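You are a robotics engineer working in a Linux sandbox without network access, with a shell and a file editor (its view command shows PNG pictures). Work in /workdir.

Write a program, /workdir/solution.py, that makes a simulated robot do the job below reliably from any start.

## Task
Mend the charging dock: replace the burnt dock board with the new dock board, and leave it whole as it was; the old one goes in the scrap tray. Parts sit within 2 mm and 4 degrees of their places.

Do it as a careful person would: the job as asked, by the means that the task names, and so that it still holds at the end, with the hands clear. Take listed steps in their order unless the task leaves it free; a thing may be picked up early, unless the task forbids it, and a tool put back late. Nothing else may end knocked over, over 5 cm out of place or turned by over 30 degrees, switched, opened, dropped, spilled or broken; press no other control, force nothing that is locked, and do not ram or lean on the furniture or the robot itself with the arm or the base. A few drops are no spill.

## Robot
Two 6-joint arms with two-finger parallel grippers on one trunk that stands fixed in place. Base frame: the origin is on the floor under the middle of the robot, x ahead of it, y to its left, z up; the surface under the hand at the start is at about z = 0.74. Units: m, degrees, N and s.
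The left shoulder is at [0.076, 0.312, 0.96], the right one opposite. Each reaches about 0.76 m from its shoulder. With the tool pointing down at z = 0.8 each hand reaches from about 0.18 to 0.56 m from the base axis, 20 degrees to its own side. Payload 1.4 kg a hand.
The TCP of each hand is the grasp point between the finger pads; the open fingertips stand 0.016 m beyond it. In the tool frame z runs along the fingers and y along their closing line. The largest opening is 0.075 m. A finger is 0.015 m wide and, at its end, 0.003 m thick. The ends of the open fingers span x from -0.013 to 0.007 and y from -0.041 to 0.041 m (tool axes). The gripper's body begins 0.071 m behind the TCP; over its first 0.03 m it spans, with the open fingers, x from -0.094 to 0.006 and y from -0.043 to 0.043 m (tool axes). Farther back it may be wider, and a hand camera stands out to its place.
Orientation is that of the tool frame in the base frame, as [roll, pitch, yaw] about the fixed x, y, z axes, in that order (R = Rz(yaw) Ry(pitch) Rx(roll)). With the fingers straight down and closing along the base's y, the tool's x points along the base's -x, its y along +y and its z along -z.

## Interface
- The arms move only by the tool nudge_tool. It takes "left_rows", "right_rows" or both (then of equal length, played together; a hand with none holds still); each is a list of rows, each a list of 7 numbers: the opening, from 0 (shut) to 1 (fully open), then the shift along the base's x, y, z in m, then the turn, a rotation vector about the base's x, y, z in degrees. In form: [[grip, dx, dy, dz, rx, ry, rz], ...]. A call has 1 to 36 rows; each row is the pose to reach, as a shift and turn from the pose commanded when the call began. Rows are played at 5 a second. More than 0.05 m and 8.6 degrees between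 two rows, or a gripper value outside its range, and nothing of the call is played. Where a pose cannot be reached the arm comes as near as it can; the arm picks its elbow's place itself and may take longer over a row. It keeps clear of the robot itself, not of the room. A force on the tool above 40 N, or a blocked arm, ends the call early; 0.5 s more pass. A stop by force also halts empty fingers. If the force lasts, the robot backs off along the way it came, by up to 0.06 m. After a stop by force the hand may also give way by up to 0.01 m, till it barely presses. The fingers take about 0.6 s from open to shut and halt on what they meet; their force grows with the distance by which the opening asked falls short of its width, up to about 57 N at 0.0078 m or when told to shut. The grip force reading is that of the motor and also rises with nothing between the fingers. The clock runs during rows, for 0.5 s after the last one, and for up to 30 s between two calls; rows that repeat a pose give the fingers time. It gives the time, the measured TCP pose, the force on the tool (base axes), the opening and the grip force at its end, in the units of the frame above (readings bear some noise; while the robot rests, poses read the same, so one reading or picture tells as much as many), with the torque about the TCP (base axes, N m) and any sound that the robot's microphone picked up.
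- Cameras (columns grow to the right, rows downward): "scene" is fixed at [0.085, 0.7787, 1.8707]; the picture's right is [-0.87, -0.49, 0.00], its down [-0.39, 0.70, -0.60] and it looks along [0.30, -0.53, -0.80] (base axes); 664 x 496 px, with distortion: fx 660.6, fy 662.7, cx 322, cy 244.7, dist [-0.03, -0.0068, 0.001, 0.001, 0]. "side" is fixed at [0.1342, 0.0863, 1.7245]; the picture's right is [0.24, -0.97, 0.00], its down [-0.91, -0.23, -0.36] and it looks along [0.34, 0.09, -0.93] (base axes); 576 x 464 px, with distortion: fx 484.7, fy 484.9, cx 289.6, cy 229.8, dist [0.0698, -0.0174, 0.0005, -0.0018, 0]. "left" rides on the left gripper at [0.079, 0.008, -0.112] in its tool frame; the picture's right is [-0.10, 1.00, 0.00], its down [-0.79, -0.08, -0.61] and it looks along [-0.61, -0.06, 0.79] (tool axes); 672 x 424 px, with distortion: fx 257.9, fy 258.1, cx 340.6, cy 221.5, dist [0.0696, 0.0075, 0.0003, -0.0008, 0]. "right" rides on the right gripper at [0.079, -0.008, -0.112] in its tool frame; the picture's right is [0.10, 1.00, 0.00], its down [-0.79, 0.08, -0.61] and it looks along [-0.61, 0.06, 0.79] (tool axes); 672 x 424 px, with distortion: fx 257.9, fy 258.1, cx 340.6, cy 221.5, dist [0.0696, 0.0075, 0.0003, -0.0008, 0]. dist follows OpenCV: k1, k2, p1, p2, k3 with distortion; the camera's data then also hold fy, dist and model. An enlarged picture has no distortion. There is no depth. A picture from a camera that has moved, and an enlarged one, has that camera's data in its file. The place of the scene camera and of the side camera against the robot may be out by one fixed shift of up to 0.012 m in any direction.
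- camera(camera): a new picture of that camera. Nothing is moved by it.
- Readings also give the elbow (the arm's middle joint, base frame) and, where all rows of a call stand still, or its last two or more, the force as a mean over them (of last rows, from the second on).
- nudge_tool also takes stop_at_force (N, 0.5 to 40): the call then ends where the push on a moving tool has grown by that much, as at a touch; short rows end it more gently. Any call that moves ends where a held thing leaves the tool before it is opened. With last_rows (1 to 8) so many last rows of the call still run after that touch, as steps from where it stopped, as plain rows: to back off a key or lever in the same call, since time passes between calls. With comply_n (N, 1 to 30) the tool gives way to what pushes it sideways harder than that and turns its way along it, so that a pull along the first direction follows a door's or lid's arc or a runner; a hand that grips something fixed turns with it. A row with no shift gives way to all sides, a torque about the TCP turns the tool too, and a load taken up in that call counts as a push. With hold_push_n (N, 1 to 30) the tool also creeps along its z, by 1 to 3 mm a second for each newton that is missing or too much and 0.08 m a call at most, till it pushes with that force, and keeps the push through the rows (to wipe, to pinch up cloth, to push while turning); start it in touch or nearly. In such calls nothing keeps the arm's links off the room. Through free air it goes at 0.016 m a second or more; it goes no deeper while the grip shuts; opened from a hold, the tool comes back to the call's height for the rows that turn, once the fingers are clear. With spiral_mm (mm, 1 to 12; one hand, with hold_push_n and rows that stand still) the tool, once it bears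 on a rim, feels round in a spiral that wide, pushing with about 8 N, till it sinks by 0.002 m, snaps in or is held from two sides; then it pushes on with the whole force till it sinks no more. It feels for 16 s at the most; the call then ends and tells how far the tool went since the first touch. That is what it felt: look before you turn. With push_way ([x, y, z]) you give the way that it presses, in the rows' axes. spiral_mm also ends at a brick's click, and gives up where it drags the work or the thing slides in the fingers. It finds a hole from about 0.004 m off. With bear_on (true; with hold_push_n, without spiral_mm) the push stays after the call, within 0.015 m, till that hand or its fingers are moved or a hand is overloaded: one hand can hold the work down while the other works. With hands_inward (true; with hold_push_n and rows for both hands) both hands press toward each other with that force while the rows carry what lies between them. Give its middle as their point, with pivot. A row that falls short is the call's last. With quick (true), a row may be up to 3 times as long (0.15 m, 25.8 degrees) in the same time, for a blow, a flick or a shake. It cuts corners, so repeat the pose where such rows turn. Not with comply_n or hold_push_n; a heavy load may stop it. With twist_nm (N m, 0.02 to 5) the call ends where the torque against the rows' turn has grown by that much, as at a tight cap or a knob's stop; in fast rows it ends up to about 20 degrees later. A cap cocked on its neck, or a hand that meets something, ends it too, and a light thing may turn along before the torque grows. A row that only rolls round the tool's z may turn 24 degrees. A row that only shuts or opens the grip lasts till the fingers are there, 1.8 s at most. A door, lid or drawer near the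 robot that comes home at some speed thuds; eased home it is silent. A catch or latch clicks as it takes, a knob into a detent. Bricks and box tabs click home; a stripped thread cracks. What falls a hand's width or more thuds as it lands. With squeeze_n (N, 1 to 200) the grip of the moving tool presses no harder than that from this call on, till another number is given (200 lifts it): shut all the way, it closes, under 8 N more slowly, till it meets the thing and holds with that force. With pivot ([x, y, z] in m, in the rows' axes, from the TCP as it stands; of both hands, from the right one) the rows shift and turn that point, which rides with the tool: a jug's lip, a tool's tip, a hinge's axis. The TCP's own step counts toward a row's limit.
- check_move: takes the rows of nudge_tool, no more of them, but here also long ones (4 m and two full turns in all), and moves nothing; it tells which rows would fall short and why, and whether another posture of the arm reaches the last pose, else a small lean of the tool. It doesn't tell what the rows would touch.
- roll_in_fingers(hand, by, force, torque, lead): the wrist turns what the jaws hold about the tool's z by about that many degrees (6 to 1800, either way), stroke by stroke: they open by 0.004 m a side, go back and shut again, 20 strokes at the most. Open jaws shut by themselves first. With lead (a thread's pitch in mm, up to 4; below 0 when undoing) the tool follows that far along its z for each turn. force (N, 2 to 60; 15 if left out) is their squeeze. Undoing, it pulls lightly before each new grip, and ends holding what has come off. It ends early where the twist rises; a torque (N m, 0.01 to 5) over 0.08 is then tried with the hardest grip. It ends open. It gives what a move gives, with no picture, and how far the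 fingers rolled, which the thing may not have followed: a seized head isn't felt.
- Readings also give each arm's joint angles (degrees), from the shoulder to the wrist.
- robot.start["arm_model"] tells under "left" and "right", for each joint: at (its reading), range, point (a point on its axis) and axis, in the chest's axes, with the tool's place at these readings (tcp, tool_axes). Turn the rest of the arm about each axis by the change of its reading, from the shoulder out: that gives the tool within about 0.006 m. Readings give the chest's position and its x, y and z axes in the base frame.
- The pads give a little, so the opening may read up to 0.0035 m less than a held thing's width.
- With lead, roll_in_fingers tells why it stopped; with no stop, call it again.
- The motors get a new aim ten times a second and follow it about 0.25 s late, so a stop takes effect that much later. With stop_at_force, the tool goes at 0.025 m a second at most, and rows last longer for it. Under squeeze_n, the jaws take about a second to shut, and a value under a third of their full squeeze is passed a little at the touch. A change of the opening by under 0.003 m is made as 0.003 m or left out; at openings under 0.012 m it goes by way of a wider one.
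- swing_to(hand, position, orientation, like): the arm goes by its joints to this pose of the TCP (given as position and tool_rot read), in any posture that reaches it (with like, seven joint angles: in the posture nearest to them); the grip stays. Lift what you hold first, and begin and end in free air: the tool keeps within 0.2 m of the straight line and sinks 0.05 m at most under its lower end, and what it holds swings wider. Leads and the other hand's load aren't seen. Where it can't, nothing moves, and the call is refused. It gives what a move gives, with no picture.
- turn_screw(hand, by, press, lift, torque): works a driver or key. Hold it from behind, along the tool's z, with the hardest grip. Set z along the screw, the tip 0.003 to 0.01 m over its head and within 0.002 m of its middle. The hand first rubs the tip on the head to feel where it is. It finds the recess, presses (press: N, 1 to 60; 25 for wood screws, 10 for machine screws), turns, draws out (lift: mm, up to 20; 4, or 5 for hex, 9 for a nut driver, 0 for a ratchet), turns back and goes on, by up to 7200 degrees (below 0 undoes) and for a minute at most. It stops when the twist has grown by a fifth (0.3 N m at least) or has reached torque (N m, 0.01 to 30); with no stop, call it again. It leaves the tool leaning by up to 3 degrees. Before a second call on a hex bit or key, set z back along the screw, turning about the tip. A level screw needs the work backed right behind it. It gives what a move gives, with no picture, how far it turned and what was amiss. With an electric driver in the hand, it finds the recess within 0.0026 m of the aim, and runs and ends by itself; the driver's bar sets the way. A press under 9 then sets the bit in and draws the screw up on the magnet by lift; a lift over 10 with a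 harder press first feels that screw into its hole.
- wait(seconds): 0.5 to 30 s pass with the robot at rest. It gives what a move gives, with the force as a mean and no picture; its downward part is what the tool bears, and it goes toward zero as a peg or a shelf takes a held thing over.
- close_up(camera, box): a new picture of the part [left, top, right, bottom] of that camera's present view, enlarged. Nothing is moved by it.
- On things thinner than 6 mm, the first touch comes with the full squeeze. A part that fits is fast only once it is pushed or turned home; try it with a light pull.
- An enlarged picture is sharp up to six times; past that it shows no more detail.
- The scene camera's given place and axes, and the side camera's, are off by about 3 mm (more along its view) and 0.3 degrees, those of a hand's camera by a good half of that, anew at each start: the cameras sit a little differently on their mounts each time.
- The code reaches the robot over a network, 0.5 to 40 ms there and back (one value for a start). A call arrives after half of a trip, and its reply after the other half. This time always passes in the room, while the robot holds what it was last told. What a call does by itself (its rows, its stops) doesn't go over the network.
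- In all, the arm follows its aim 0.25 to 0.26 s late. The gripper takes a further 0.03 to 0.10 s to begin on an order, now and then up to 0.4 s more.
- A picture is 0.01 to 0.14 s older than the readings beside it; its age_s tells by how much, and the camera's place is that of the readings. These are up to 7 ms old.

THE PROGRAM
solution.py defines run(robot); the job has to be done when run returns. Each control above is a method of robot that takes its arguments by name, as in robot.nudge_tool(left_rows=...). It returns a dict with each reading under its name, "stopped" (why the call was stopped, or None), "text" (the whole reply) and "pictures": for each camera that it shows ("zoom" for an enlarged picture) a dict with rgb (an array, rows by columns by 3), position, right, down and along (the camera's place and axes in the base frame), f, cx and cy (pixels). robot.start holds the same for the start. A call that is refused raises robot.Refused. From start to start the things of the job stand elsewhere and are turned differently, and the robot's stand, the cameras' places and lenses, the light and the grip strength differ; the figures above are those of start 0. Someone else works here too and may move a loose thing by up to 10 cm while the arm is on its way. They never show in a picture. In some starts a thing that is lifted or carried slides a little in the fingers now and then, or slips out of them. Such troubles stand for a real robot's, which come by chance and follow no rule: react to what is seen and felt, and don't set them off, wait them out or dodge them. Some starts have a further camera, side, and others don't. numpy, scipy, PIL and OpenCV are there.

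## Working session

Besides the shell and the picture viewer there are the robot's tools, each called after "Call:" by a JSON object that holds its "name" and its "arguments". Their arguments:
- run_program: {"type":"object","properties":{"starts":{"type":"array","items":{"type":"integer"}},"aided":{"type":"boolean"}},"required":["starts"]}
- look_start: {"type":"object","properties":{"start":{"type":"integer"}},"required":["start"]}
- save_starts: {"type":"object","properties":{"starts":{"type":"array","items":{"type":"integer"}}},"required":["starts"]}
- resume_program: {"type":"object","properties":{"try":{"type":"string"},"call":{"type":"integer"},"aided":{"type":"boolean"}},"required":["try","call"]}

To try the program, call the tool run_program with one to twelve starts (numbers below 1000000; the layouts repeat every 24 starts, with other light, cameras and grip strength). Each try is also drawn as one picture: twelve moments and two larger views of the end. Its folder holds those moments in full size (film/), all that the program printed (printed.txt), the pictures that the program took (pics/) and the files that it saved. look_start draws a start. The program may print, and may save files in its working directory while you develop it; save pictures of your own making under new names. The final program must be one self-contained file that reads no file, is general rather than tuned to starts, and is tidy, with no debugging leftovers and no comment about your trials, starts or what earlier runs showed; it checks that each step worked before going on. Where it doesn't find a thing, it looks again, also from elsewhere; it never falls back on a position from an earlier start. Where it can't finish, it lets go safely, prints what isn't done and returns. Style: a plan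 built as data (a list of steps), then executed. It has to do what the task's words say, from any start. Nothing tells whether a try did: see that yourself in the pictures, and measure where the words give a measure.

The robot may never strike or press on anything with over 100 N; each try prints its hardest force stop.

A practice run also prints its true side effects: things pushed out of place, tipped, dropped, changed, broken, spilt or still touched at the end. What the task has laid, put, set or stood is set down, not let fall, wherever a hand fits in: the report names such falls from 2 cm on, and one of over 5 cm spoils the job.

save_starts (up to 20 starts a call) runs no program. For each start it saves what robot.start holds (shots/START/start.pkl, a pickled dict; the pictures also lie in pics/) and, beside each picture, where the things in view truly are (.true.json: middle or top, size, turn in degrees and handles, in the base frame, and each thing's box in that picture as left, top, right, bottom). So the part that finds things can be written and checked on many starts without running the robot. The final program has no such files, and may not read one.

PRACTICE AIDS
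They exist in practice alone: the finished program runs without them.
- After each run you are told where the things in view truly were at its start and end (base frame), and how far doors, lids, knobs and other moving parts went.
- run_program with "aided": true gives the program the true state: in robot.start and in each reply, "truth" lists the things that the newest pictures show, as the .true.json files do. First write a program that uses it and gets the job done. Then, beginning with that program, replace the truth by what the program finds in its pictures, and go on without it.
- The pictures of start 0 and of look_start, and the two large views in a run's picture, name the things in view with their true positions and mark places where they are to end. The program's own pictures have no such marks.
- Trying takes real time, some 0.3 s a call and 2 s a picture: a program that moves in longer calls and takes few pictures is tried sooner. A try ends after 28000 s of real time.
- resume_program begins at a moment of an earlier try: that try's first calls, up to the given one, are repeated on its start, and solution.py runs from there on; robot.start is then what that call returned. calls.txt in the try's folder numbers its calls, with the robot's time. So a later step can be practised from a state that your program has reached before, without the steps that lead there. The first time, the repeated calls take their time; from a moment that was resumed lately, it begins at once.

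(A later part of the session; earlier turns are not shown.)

Call:
{"name": "run_program", "arguments": {"starts": [32,34,38,39,40,50], "aided": true}}

```text
start 32: the program ran to its end; ended at 480 s after 430 calls; force stops 0; side effects: none; picture: runs/024_start32/film.png
truly, at the start (base frame, m): dock base middle [0.52, 0.031, 0.75], turned -97.0 degrees; new dock board middle [0.584, 0.204, 0.754], turned -175.0 degrees; dock cover middle [0.52, 0.031, 0.781], turned -97.0 degrees; burnt dock board middle [0.52, 0.031, 0.759], turned -97.0 degrees; dock scrap top [0.575, -0.17, 0.744], turned -93.0 degrees; rubber stamp middle [0.375, 0.1, 0.779], turned -86.0 degrees; scrap tray middle [0.575, -0.17, 0.754], turned -93.0 degrees; board rest middle [0.555, 0.32, 0.747], turned -86.0 degrees
truly, at the end (base frame, m): dock base middle [0.517, 0.028, 0.75], turned -98.0 degrees; new dock board middle [0.518, 0.027, 0.759], turned -98.0 degrees; dock cover middle [0.517, 0.028, 0.781], turned -98.0 degrees; burnt dock board middle [0.575, -0.17, 0.758], turned -3.0 degrees; dock scrap top [0.575, -0.17, 0.744], turned -93.0 degrees; rubber stamp middle [0.375, 0.1, 0.779], turned -86.0 degrees; board rest middle [0.555, 0.32, 0.747], turned -86.0 degrees; scrap tray middle [0.575, -0.17, 0.754], turned -93.0 degrees
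eft (377,-144,101.3 y106.1 t err [ 0.4 -0.6 -0.3] 0.3 F[0.3, -1.2, 0.5] e[ 0.1 -0.1  0.1  0.1  0.4  0.1]
  see#143 c408 left base ok q0.71 s1.00 c0.93 inn [-0.7  0.1  0.4  0.1 -0.   0.2] sd [1.9 2.3 1.4 0.4 0.4 0.4] (374,-137,0.0 y-163.8 t0.0) err [12.4  3.9  0.2] 1.2 tt0 
  settle c409 left (377,-144,82.3 y106.2 t err [ 0.8 -0.5  0.7] 0.4 F[2.0, -2.4, 0.4] e[ 0.   0.2 -0.3  0.5 -0.3 -0.1]
  see#144 c410 left base ok q0.70 s1.00 c0.93 inn [ 0.2  0.1  0.1  0.2 -0.   0.1] sd [1.6 2.  1.3 0.4 0.3 0.4] (374,-137,0.0 y-163.8 t0.0) err [12.3  4.   0.2] 1.2 tt0 
  settle c412 left (377,-143,64.6 y106.4 t err [0.7 0.2 1. ] 0.2 F[1.0, -0.8, -0.4] e[ 0.   0.   0.4 -0.4  0.   0. ]
  see#145 c413 left base ok q0.71 s1.00 c0.92 inn [-1.1 -0.5 -0.1  0.1 -0.   0.2] sd [1.4 1.7 1.1 0.3 0.3 0.3] (374,-137,0.0 y-163.8 t0.0) err [12.3  4.   0.2] 1.2 tt0 
  fingers c414 left (0.0, 200) -> 55.3 53.1N
  settle c415 left (375,-145,72.8 y106.0 t err [-0.5 -1.2 -0.4] 0.4 F[-0.4, 0.2, -3.4] e[ 0.   0.2 -0.5  0.7  0.   0. ]
  settle c417 left (376,-143,85.7 y106.5 t err [0.3 0.5 0.6] 0.3 F[1.0, 0.2, -3.1] e[ 0.   0.1 -0.1  0.  -0.3 -0.2]
  settle c419 left (374,-143,101.1 y106.3 t err [-1.2  0.6 -0.1] 0.2 F[-0.6, 0.3, -4.4] e[ 0.   0.  -0.2 -0.2  0.   0. ]
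  see#146 c420 left base ok q0.68 s0.96 c0.81 inn [ 0.7  0.1 -0.1  0.3 -0.1 -0. ] sd [1.8 1.8 1.8 2.2 2.2 2.2] (372,-136,37.9 y-163.8 t0.2) err [11.4  2.6  1.1] 1.2 tt0 
  leg base left tilt 24 w56 goal 12 (528,34,0.0 y-97.3 t0.0) t536
  travel c421 left (535,35,89.9 y173.0 t156.4) err [0.1 2.  1.7]
  see#147 c422 left base ok q0.70 s0.96 c0.70 inn [-0.   0.   0.   0.1  0.1  0. ] sd [2.  2.  2.  2.5 2.5 2.5] (528,36,26.8 y-96.9 t0.3) err [11.4  7.7 -2.1] 1.1 tt1 
  settle c424 left (534,34,68.5 y172.8 t err [-0.7  1.  -0.6] 0.1 F[2.4, -1.6, -2.9] e[ 0.   0.2 -0.4  0.1  0.   0. ]
  lower c425 base [-0.4 -0.7 -0.9 -0.1  0.1  0.1] F[-1.2, -1.1, -1.0]
  bear c426 left 0 F[1.0, -0.8, 0.7] [534.1  33.2 801.9] w55.3
  fingers c427 left (0.075,) -> 75.0 0.1N
  settle c428 left (534,33,96.8 y172.3 t err [-1.1  0.9 -2.4] 0.3 F[-1.1, 0.6, 0.0] e[ 0.   0.1 -0.6  0.3  0.   0. ]
  see#148 c429 left base ok q0.72 s1.00 c0.92 inn [-0.6 -0.1 -0.8  0.1  0.6  0. ] sd [2.5 2.9 2.1 1.  0.9 1.6] (527,32,-0.0 y-97.4 t0.0) err [10.5  3.9  0.1] 0.6 tt0 
STEP take the hands clear c429 t551
  travel c430 left (251,329,231.5 y155.4 t179.5) err [ 0.5 -0.9  1.5]
The dock is mended, and the burnt board lies in the scrap tray.
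calls 430 pics 148 time 553 cpu 76

start 34: the program ran to its end; ended at 417 s after 381 calls; force stops 0; side effects: none; picture: runs/024_start34/film.png
truly, at the start (base frame, m): dock base middle [0.443, 0.128, 0.75], turned -93.0 degrees; new dock board middle [0.601, 0.258, 0.754], turned 16.0 degrees; dock cover middle [0.443, 0.128, 0.781], turned -93.0 degrees; burnt dock board middle [0.443, 0.128, 0.759], turned -93.0 degrees; dock scrap top [0.525, -0.17, 0.744], turned -93.0 degrees; rubber stamp middle [0.325, 0.1, 0.779], turned -86.0 degrees; board rest middle [0.505, 0.32, 0.747], turned -86.0 degrees; scrap tray middle [0.525, -0.17, 0.754], turned -93.0 degrees
truly, at the end (base frame, m): dock base middle [0.446, 0.133, 0.75], turned -92.0 degrees; new dock board middle [0.447, 0.134, 0.759], turned -92.0 degrees; steel weight middle [0.447, 0.133, 0.755], turned -92.0 degrees; dock cover middle [0.446, 0.133, 0.781], turned -92.0 degrees; burnt dock board middle [0.525, -0.168, 0.758], turned -48.0 degrees; dock scrap top [0.525, -0.17, 0.744], turned -93.0 degrees; rubber stamp middle [0.325, 0.1, 0.779], turned -86.0 degrees; board rest middle [0.505, 0.32, 0.747], turned -86.0 degrees; scrap tray middle [0.525, -0.17, 0.754], turned -93.0 degrees
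(489,134,101.2 y-105.6 t err [ 1.1 -0.5  1. ] 0.2 F[1.4, 0.3, 0.1] e[ 0.   0.   0.4 -0.1  0.   0. ]
  see#132 c363 left base ok q0.68 s1.00 c0.85 inn [ 1.  -0.2 -1.  -0.1 -0.   0.1] sd [2.1 1.5 1.1 0.3 0.4 0.3] (485,125,0.0 y-15.6 t0.0) err [ 4.8 -4.4  0.2] -0.6 tt0 
  settle c364 left (487,135,81.1 y-105.7 t err [-0.5  0.3  0.9] 0.1 F[0.1, 0.3, 0.8] e[-0.   0.2 -0.2  0.   0.   0. ]
  see#133 c365 left base ok q0.68 s0.98 c0.83 inn [-0.   0.2 -0.1 -0.1  0.   0. ] sd [2.  1.4 1.1 0.3 0.4 0.3] (485,125,0.0 y-15.6 t0.0) err [ 4.8 -4.4  0.2] -0.6 tt0 
  settle c366 left (488,135,62.1 y-105.4 t err [ 0.  -0.1 -0.1] 0.4 F[2.2, -0.6, 0.2] e[ 0.  -0.1  0.  -0.   0.4  0. ]
  see#134 c367 left base ok q0.69 s0.96 c0.78 inn [ 0.   1.  -0.1 -0.1  0.   0.2] sd [1.8 1.2 1.  0.3 0.4 0.3] (485,125,0.0 y-15.6 t0.0) err [ 4.8 -4.3  0.2] -0.6 tt0 
  fingers c368 left (0.0, 200) -> 55.0 57.0N
  settle c369 left (486,134,70.0 y-105.6 t err [-1.   0.2  0.8] 0.5 F[-1.3, 0.1, -3.6] e[ 0.  -0.1  0.4 -0.7  0.   0.2]
  settle c370 left (487,133,82.1 y-105.7 t err [-0.2 -0.   0.9] 0.5 F[-0.9, 0.7, -3.9] e[ 0.  -0.3  0.8 -0.9 -0.1  0.2]
  settle c371 left (488,133,98.9 y-105.4 t err [ 0.8 -0.4  1.6] 0.2 F[2.6, -1.1, -3.2] e[ 0.   0.1  0.2 -0.1  0.  -0. ]
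  see#135 c372 left base ok q0.66 s0.93 c0.79 inn [ 0.  -0.2  0.3 -0.  -0.   0. ] sd [2.  1.9 1.8 2.2 2.2 2.3] (486,124,39.9 y-15.6 t0.2) err [ 4.7 -4.9  1.1] -0.6 tt0 
  leg base left tilt 0 w56 goal 12 (450,127,0.0 y-92.5 t0.0) t472
  travel c373 left (459,128,85.6 y177.9 t179.5) err [0.4 1.2 1.7]
  see#136 c374 left base ok q0.76 s0.93 c0.84 inn [-0.  -0.1  0.   0.   0.1  0. ] sd [2.  2.  2.  2.5 2.5 2.5] (450,128,26.8 y-92.3 t0.2) err [ 2.9 -4.8  1.9] -0.3 tt0 
  settle c375 left (459,128,65.9 y177.6 t err [-0.3  1.6  1. ] 0.1 F[0.4, -0.6, -2.7] e[ 0.1  0.4 -0.5  0.2  0.   0.2]
  lower c376 base [-1.1 -0.6  0.9  0.  -0.  -0.1] F[-2.5, 1.8, -0.6]
  bear c377 left 0 F[-1.7, 1.3, 1.0] [459.  128.1 799.5] w55.0
  fingers c378 left (0.075,) -> 75.0 0.1N
  settle c379 left (460,128,95.9 y177.6 t err [ 0.6 -0.2 -1.8] 0.2 F[0.0, 0.6, -0.4] e[ 0.1 -0.5  0.4 -0.1  0.1  0.1]
  see#137 c380 left base ok q0.75 s1.00 c0.94 inn [-0.2  0.4  1.2 -0.4  0.   0. ] sd [2.2 2.8 1.8 1.1 0.9 1.6] (452,128,0.0 y-92.6 t0.0) err [ 6.1 -4.7  0.2] -0.6 tt0 
STEP take the hands clear c380 t489
  travel c381 left (250,329,231.1 y155.3 t179.9) err [ 0.2 -0.6  1.1]
The dock is mended, and the burnt board lies in the scrap tray.
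calls 381 pics 137 time 491 cpu 66

start 38: the program ran to its end; ended at 407 s after 356 calls; force stops 0; side effects: none; picture: runs/024_start38/film.png
truly, at the start (base frame, m): dock base middle [0.489, -0.047, 0.75], turned -91.0 degrees; new dock board middle [0.557, 0.166, 0.754], turned 66.0 degrees; dock cover middle [0.489, -0.047, 0.781], turned -91.0 degrees; burnt dock board middle [0.489, -0.047, 0.759], turned -91.0 degrees; dock scrap top [0.525, -0.22, 0.744], turned -93.0 degrees; rubber stamp middle [0.325, 0.05, 0.779], turned -86.0 degrees; board rest middle [0.505, 0.27, 0.747], turned -86.0 degrees; scrap tray middle [0.525, -0.22, 0.754], turned -93.0 degrees
truly, at the end (base frame, m): dock base middle [0.489, -0.047, 0.75], turned -92.0 degrees; new dock board middle [0.489, -0.047, 0.759], turned -92.0 degrees; dock cover middle [0.489, -0.047, 0.781], turned -92.0 degrees; burnt dock board middle [0.526, -0.219, 0.758], turned 177.0 degrees; dock scrap top [0.525, -0.22, 0.744], turned -93.0 degrees; board rest middle [0.505, 0.27, 0.747], turned -86.0 degrees; rubber stamp middle [0.325, 0.05, 0.779], turned -86.0 degrees; scrap tray middle [0.525, -0.22, 0.754], turned -93.0 degrees
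(461,-86,99.9 y120.7 t err [-1.1 -0.7 -1.7] 0.6 F[-1.0, -0.3, -0.2] e[ 0.  -0.5  0.4 -0.6  0.   0. ]
  see#123 c337 right base ok q0.74 s1.00 c0.94 inn [-0.4 -0.3 -0.2 -0.1  0.1  0. ] sd [2.7 1.8 1.3 0.4 0.5 0.4] (459,-79,0.0 y-149.4 t0.0) err [8.7 3.8 0.2] 0.6 tt0 
  settle c338 right (463,-86,82.3 y120.5 t err [ 0.7 -0.5  0.8] 0.2 F[-2.2, -0.7, -0.2] e[ 0.1 -0.2  0.5 -0.4  0.  -0. ]
  see#124 c339 right base ok q0.72 s1.00 c0.94 inn [-0.2  0.5 -0.5  0.   0.  -0. ] sd [2.  1.4 1.  0.3 0.4 0.3] (459,-79,0.0 y-149.4 t0.0) err [8.7 3.8 0.2] 0.6 tt0 
  settle c340 right (463,-85,64.1 y120.5 t err [0.1 0.5 0.6] 0.2 F[0.5, -0.7, 0.4] e[ 0.   0.1 -0.1  0.1  0.  -0.1]
  see#125 c341 right base ok q0.71 s0.98 c0.88 inn [-0.4 -0.7  0.3  0.1  0.  -0. ] sd [1.9 1.3 1.  0.3 0.4 0.3] (459,-79,0.0 y-149.4 t0.0) err [8.7 3.8 0.2] 0.6 tt0 
  fingers c342 right (0.0, 200) -> 55.0 52.9N
  settle c344 right (461,-86,71.1 y120.6 t err [-1.8 -0.7 -2.6] 0.3 F[-1.1, -0.7, -3.1] e[ 0.   0.  -0.5  0.3 -0.1  0. ]
  settle c345 right (463,-87,84.6 y120.5 t err [ 0.  -1.2 -1. ] 0.5 F[-1.9, -1.8, -3.2] e[ 0.  -0.4  0.6 -0.6  0.  -0. ]
  settle c346 right (463,-84,101.8 y120.5 t err [-0.1  1.3  0.1] 0.4 F[1.2, 1.0, -3.8] e[ 0.   0.2 -0.3  0.4  0.3  0. ]
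  see#126 c347 right base ok q0.69 s0.95 c0.65 inn [ 0.  -0.1  0.1  0.2 -0.  -0. ] sd [1.7 1.7 1.7 2.2 2.2 2.2] (459,-77,38.3 y-149.3 t0.3) err [8.6 3.6 1.5] 0.7 tt0 
  leg base right tilt 16 w56 goal 7 (497,-42,0.0 y-91.0 t0.0) t448
  travel c348 right (506,-42,91.4 y178.6 t163.9) err [ 0.6 -0.2  2.9]
  see#127 c349 right base ok q0.74 s0.95 c0.81 inn [-0.  -0.1  0.1 -0.2  0.   0. ] sd [2.  2.  2.  2.5 2.5 2.5] (498,-42,27.9 y-91.1 t0.4) err [8.3 5.2 2.1] 0.9 tt0 
  settle c350 right (506,-42,69.7 y178.9 t err [ 0.2 -0.2  0.3] 0.2 F[0.4, -0.2, -3.1] e[ 0.   0.2 -0.3  0.3  0.   0. ]
  lower c351 base [-0.1 -0.   2.   0.1  0.1  0.1] F[1.7, 0.4, -0.6]
  bear c352 right 0 F[1.4, 0.2, 1.1] [505.1 -42.4 804.3] w55.0
  fingers c353 right (0.075,) -> 75.0 0.1N
  settle c354 right (505,-43,100.5 y178.9 t err [-0.2  0.1  0. ] 0.2 F[-1.0, -0.8, -0.8] e[ 0.  -0.3  0.6 -0.5  0.   0. ]
  see#128 c355 right base ok q0.78 s1.00 c0.92 inn [ 0.2  0.3  1.  -0.2  0.2 -0. ] sd [2.5 2.9 2.  1.  1.  1.6] (498,-43,0.0 y-90.9 t0.0) err [8.9 3.7 0.2] 1.1 tt0 
STEP take the hands clear c355 t463
  travel c356 right (251,-329,230.2 y-155.0 t179.8) err [0.8 1.2 0.2]
The dock is mended, and the burnt board lies in the scrap tray.
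calls 356 pics 128 time 465 cpu 59

start 39: the program ran to its end; ended at 457 s after 404 calls; force stops 0; side effects: none; picture: runs/024_start39/film.png
truly, at the start (base frame, m): dock base middle [0.467, 0.058, 0.75], turned -88.0 degrees; new dock board middle [0.501, 0.261, 0.757], turned 173.0 degrees; dock cover middle [0.467, 0.058, 0.781], turned -88.0 degrees; burnt dock board middle [0.467, 0.058, 0.759], turned -88.0 degrees; dock scrap top [0.525, -0.22, 0.744], turned -93.0 degrees; rubber stamp middle [0.325, 0.05, 0.779], turned -86.0 degrees; scrap tray middle [0.525, -0.22, 0.754], turned -93.0 degrees; board rest middle [0.563, 0.203, 0.747], turned -92.0 degrees
truly, at the end (base frame, m): dock base middle [0.469, 0.052, 0.75], turned -89.0 degrees; new dock board middle [0.47, 0.053, 0.759], turned -89.0 degrees; steel weight middle [0.469, 0.053, 0.755], turned -89.0 degrees; dock cover middle [0.469, 0.052, 0.781], turned -89.0 degrees; burnt dock board middle [0.523, -0.218, 0.758], turned -19.0 degrees; dock scrap top [0.525, -0.22, 0.744], turned -93.0 degrees; rubber stamp middle [0.325, 0.05, 0.779], turned -86.0 degrees; scrap tray middle [0.525, -0.22, 0.754], turned -93.0 degrees; board rest middle [0.563, 0.203, 0.747], turned -92.0 degrees
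79,100.6 y-119.6 t err [-0.3 -0.8 -0.4] 0.2 F[1.1, -1.1, 0.5] e[ 0.   0.1 -0.3  0.3  0.   0. ]
  see#129 c385 left base ok q0.69 s1.00 c0.86 inn [ 0.2 -0.8 -0.9 -0.1 -0.1 -0. ] sd [2.1 1.5 1.1 0.3 0.4 0.4] (457,72,-0.0 y-29.6 t0.0) err [-10.1   3.9   0.1] 0.4 tt0 
  settle c386 left (462,80,80.4 y-119.6 t err [ 0.4  0.2 -0.6] 0.2 F[0.2, 1.0, 1.0] e[ 0.   0.  -0.2  0.3  0.   0. ]
  see#130 c387 left base ok q0.70 s1.00 c0.87 inn [ 0.   0.6 -0.3 -0.  -0.  -0. ] sd [2.  1.4 1.  0.3 0.4 0.3] (457,72,-0.0 y-29.6 t0.0) err [-10.2   4.    0.1] 0.4 tt0 
  settle c388 left (461,80,63.7 y-119.5 t err [ 0.1 -0.2  0.7] 0.2 F[0.2, -0.5, 0.4] e[ 0.   0.   0.1 -0.1  0.  -0. ]
  see#131 c389 left base ok q0.69 s0.97 c0.82 inn [-0.4  0.4 -0.3 -0.1  0.1  0.2] sd [1.7 1.2 0.9 0.3 0.3 0.3] (457,72,-0.0 y-29.6 t0.0) err [-10.2   4.    0.1] 0.4 tt0 
  fingers c390 left (0.0, 200) -> 55.1 53.9N
  settle c391 left (462,79,72.2 y-119.6 t err [ 0.8 -0.  -1. ] 0.2 F[0.3, -0.5, -4.4] e[ 0.  -0.1 -0.2  0.4  0.  -0. ]
  settle c392 left (462,79,84.5 y-119.7 t err [ 1.5 -0.3 -0.7] 0.4 F[-0.5, 0.1, -3.0] e[ 0.  -0.1  0.   0.4 -0.2  0. ]
  settle c393 left (462,78,102.2 y-119.7 t err [ 1.4 -0.7  1. ] 0.2 F[0.2, -1.1, -3.4] e[ 0.  -0.1  0.4 -0.1  0.   0. ]
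  see#132 c394 left base ok q0.67 s0.94 c0.70 inn [-0.2 -0.3  0.1 -0.   0.1 -0. ] sd [1.8 1.7 1.7 2.2 2.2 2.2] (458,71,39.1 y-29.7 t0.2) err [-9.9  3.1  2.2] 0.3 tt0 
  leg base left tilt 8 w56 goal 12 (457,57,0.0 y-88.2 t0.0) t514
  travel c395 left (467,57,91.7 y-177.9 t171.3) err [ 1.8 -0.5  3.6]
  see#133 c396 left base ok q0.73 s0.94 c0.84 inn [-0.  -0.1  0.1  0.  -0.   0. ] sd [2.  2.  2.  2.5 2.5 2.5] (460,57,28.6 y-87.9 t0.8) err [-10.5   3.8   2.7] 1.1 tt1 
  settle c398 left (467,56,69.2 y-178.2 t err [ 1.2 -1.3  0.2] 0.3 F[3.0, -2.3, -2.8] e[-0.1  0.   0.2  0.2 -0.  -0.1]
  lower c399 base [ 1.8  2.7  1.5  0.6 -0.4  0. ] F[1.1, -1.1, 2.2]
  bear c400 left 0 F[3.0, -2.3, 1.2] [467.6  56.8 804.2] w55.1
  fingers c401 left (0.075,) -> 74.9 0.0N
  settle c402 left (465,58,101.1 y-178.3 t err [-2.   0.6 -0.5] 0.7 F[1.8, -1.4, -0.2] e[-0.1 -0.3  0.5 -0.9  0.  -0. ]
  see#134 c403 left base ok q0.76 s1.00 c0.93 inn [ 0.3 -0.4  0.6 -0.1 -0.  -0.1] sd [2.4 2.7 1.9 1.  0.9 1.6] (459,57,0.0 y-88.2 t0.0) err [-10.2   4.7   0.2] 0.8 tt0 
STEP take the hands clear c403 t528
  travel c404 left (250,330,230.2 y154.9 t179.9) err [-0.  -0.4  0.2]
The dock is mended, and the burnt board lies in the scrap tray.
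calls 404 pics 134 time 529 cpu 69

start 40: the program ran to its end; ended at 424 s after 382 calls; force stops 0; side effects: none; picture: runs/024_start40/film.png
truly, at the start (base frame, m): dock base middle [0.439, 0.038, 0.75], turned -103.0 degrees; new dock board middle [0.578, 0.104, 0.754], turned 17.0 degrees; dock cover middle [0.439, 0.038, 0.781], turned -103.0 degrees; burnt dock board middle [0.439, 0.038, 0.759], turned -103.0 degrees; dock scrap top [0.525, -0.27, 0.744], turned -93.0 degrees; rubber stamp middle [0.325, 0.0, 0.779], turned -86.0 degrees; board rest middle [0.505, 0.22, 0.747], turned -86.0 degrees; scrap tray middle [0.525, -0.27, 0.754], turned -93.0 degrees
truly, at the end (base frame, m): dock base middle [0.445, 0.032, 0.75], turned -104.0 degrees; new dock board middle [0.445, 0.032, 0.759], turned -104.0 degrees; dock cover middle [0.445, 0.032, 0.781], turned -104.0 degrees; burnt dock board middle [0.528, -0.271, 0.758], turned 11.0 degrees; dock scrap top [0.525, -0.27, 0.744], turned -93.0 degrees; board rest middle [0.505, 0.22, 0.747], turned -86.0 degrees; scrap tray middle [0.525, -0.27, 0.754], turned -93.0 degrees; rubber stamp middle [0.325, 0.0, 0.779], turned -86.0 degrees
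ight (460,-79,102.9 y120.8 t err [0.5 0.  1.4] 0.1 F[0.0, 0.2, -0.9] e[ 0.   0.   0.3 -0.3  0.   0. ]
  see#126 c362 right base ok q0.73 s1.00 c0.94 inn [ 0.6  0.7 -1.3  0.1 -0.2 -0.1] sd [2.3 1.6 1.1 0.3 0.4 0.4] (456,-73,-0.0 y-149.1 t0.0) err [-1.1  7.3  0.1] 0.9 tt0 
  settle c364 right (458,-80,80.5 y121.0 t err [-1.5 -1.2 -1. ] 0.3 F[-0.1, -0.1, -0.2] e[ 0.1  0.1 -0.4  0.   0.   0. ]
  see#127 c365 right base ok q0.72 s1.00 c0.92 inn [ 0.2  0.6  0.1  0.1 -0.  -0.1] sd [2.3 1.6 1.1 0.3 0.4 0.4] (456,-73,-0.0 y-149.1 t0.0) err [-1.1  7.3  0.1] 0.9 tt0 
  settle c366 right (461,-78,63.8 y120.9 t err [0.9 0.8 0.3] 0.2 F[1.3, 0.8, 0.0] e[-0.  -0.1  0.3 -0.   0.   0. ]
  see#128 c367 right base ok q0.71 s0.98 c0.89 inn [-0.1 -0.6  0.   0.1 -0.  -0. ] sd [1.7 1.2 0.9 0.3 0.4 0.3] (456,-73,-0.0 y-149.2 t0.0) err [-1.1  7.4  0.1] 0.8 tt0 
  fingers c368 right (0.0, 200) -> 55.0 49.7N
  settle c370 right (461,-79,72.6 y120.8 t err [1.2 0.9 1.3] 0.4 F[0.1, 0.3, -3.1] e[-0.   0.   0.2  0.  -0.2  0. ]
  settle c371 right (460,-81,83.7 y120.9 t err [-0.6 -0.8  0.3] 0.1 F[0.6, 0.4, -3.5] e[ 0.   0.3 -0.4  0.2 -0.   0.1]
  settle c372 right (460,-81,97.7 y120.9 t err [ 0.2 -0.8 -1.7] 0.1 F[2.0, 1.2, -4.4] e[ 0.  -0.1 -0.2  0.3 -0.   0.2]
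  see#129 c373 right base ok q0.69 s0.94 c0.71 inn [ 0.3  0.2 -0.   0.1 -0.1 -0.1] sd [1.9 1.8 1.8 2.2 2.2 2.2] (456,-74,36.3 y-149.2 t0.2) err [-0.1  6.2  1.4] 0.8 tt0 
  leg base right tilt 16 w56 goal 10 (442,39,0.0 y-103.1 t0.0) t467
  travel c374 right (450,38,88.3 y166.7 t164.2) err [0.  0.8 1.9]
  see#130 c375 right base ok q0.71 s0.94 c0.84 inn [-0. -0.  0. -0.  0.  0.] sd [2.  2.  2.  2.5 2.5 2.5] (442,40,27.0 y-103.4 t0.3) err [-2.   8.1  3.1] 1.6 tt1 
  settle c376 right (452,37,68.0 y167.1 t err [ 1.4 -0.5  0.6] 0.1 F[-1.1, -2.5, -2.2] e[ 0.1 -0.1  0.4 -0.1 -0.1  0.2]
  lower c377 base [-1.3  0.7  2.7  0.2  0.2  0.2] F[0.4, 0.2, -0.3]
  bear c378 right 0 F[1.5, -0.1, 2.2] [450.6  39.  803.7] w55.0
  fingers c379 right (0.075,) -> 75.0 0.0N
  settle c380 right (450,39,99.3 y167.2 t err [-0.1  1.1 -0.4] 0.1 F[1.7, 1.6, 0.5] e[ 0.  -0.3  0.5 -0.3  0.  -0.2]
  see#131 c381 right base ok q0.73 s1.00 c0.93 inn [ 0.5  0.7  1.2 -0.3  0.3 -0. ] sd [2.8 2.6 2.  1.  1.  1.6] (443,39,0.0 y-102.8 t0.0) err [-2.3  6.6  0.2] 1.2 tt0 
STEP take the hands clear c381 t482
  travel c382 right (250,-328,231.5 y-155.0 t179.7) err [0.3 2.3 1.5]
The dock is mended, and the burnt board lies in the scrap tray.
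calls 382 pics 131 time 485 cpu 62

start 50: the program ran to its end; ended at 173 s after 147 calls; force stops 0; side effects: none; picture: runs/024_start50/film.png
truly, at the start (base frame, m): dock base middle [0.48, 0.028, 0.75], turned -97.0 degrees; new dock board middle [0.529, 0.163, 0.754], turned 31.0 degrees; dock cover middle [0.48, 0.028, 0.781], turned -97.0 degrees; burnt dock board middle [0.48, 0.028, 0.759], turned -97.0 degrees; dock scrap top [0.525, -0.22, 0.744], turned -93.0 degrees; rubber stamp middle [0.325, 0.05, 0.779], turned -86.0 degrees; board rest middle [0.505, 0.27, 0.747], turned -86.0 degrees; scrap tray middle [0.525, -0.22, 0.754], turned -93.0 degrees; leaflet middle [0.727, 0.097, 0.873], turned -83.0 degrees
truly, at the end (base frame, m): dock base middle [0.43, -0.013, 0.75], turned -149.0 degrees; new dock board middle [0.529, 0.163, 0.754], turned 31.0 degrees; steel weight middle [0.307, -0.163, 0.744], turned -149.0 degrees; dock cover middle [0.466, -0.084, 0.763], turned -148.0 degrees; burnt dock board middle [0.431, -0.013, 0.759], turned -149.0 degrees; dock scrap top [0.525, -0.22, 0.744], turned -93.0 degrees; board rest middle [0.505, 0.27, 0.747], turned -86.0 degrees; rubber stamp middle [0.325, 0.05, 0.779], turned -86.0 degrees; scrap tray middle [0.525, -0.22, 0.754], turned -93.0 degrees
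4 0.4 0.3] (426,-23,11.4 y-150.5 t0.1) err [-4.4 -8.6  0.4] -0.5 tt0 [ 0.1 -0.2  0.   0.1  0.1  0. ]
  fingers c119 right (0.0, 200) -> 41.7 58.1N
  settle c121 right (427,-22,37.4 y-150.5 t err [1.5 0.6 2. ] 0.4 F[0.9, 0.6, -1.7] e[0.  0.2 0.1 0.1 0.  0.2]
  settle c122 right (425,-22,46.8 y-150.4 t err [-0.6  0.2 -0.6] 0.2 F[0.0, -0.6, -2.5] e[-0.   0.2 -0.5  0.4  0.   0.1]
  settle c124 right (428,-22,64.7 y-150.9 t err [ 1.8 -0.1  1.3] 0.3 F[-0.2, -0.3, -1.6] e[ 0.  -0.3  0.8 -0.4  0.  -0. ]
  see#50 c125 right weight ok q0.69 s0.81 c0.66 inn [-0.3 -0.2 -0.1 -0.1  0.3  0. ] sd [2.1 2.  1.8 2.3 2.3 2.4] (428,-22,50.7 y-150.8 t0.5) err [ -2.4 -10.4   0.7] -0.8 tt0 [-1.7  0.7 39.3 -0.1  0.5 -0.2]
  leg weight right tilt 0 w42 goal 415 (300,-170,0.0 y-150.0 t0.0) t203
  travel c126 right (299,-170,39.1 y-150.4 t179.3) err [-1.1  0.1  0.1]
  see#51 c127 right weight ok q0.71 s0.79 c0.67 inn [-0.1 -0.  -0.1  0.1  0.1 -0. ] sd [2.  2.  2.  2.6 2.5 2.5] (299,-170,25.0 y-150.3 t0.2) err [-7.1 -6.8  0. ] -1.3 tt0 
  settle c128 right (300,-170,19.7 y-150.2 t err [-0.2  0.2 -0.4] 0.3 F[-0.9, -0.2, -2.1] e[-0.1 -0.2  0.1 -0.1 -0.1 -0.3]
  lower c129 weight [ 0.   0.7  2.1  0.1 -0.1  0.1] F[-0.4, 1.2, 4.2]
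  bear c130 right 0 F[-1.5, 1.1, 1.3] [ 299.8 -170.8  756.7] w41.7
  fingers c131 right (0.06,) -> 59.6 0.0N
  settle c132 right (300,-170,55.1 y-150.0 t err [-0.1 -0.5  0.2] 0.4 F[0.2, -0.1, -0.1] e[ 0.  -0.2  0.3 -0.5  0.  -0. ]
  see#52 c133 right weight ok q0.78 s1.00 c0.88 inn [-0.6  0.3 -1.   0.5  0.1  0. ] sd [2.9 1.8 1.7 1.  1.1 1.6] (300,-170,0.0 y-149.9 t0.0) err [-7.2 -6.8  0. ] -0.9 tt0 
STEP put the burnt board in the scrap tray c133 t216
While trying to put the burnt board in the scrap tray: no hand can get at the burnt board
  travel c137 right (249,-330,229.3 y-154.6 t179.7) err [-0.6 -0.2 -0.7]
While trying to put the burnt board in the scrap tray: no hand can get at the burnt board
While trying to put the burnt board in the scrap tray: no hand can get at the burnt board
While trying to put the burnt board in the scrap tray: no hand can get at the burnt board
While trying to put the burnt board in the scrap tray: no hand can get at the burnt board
While trying to put the burnt board in the scrap tray: no hand can get at the burnt board
Not done: put the burnt board in the scrap tray; seat the new board; seat the weight; seat the cover; press the cover home; put the dock back where it stood; take the hands clear.
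calls 147 pics 64 time 231 cpu 33
```

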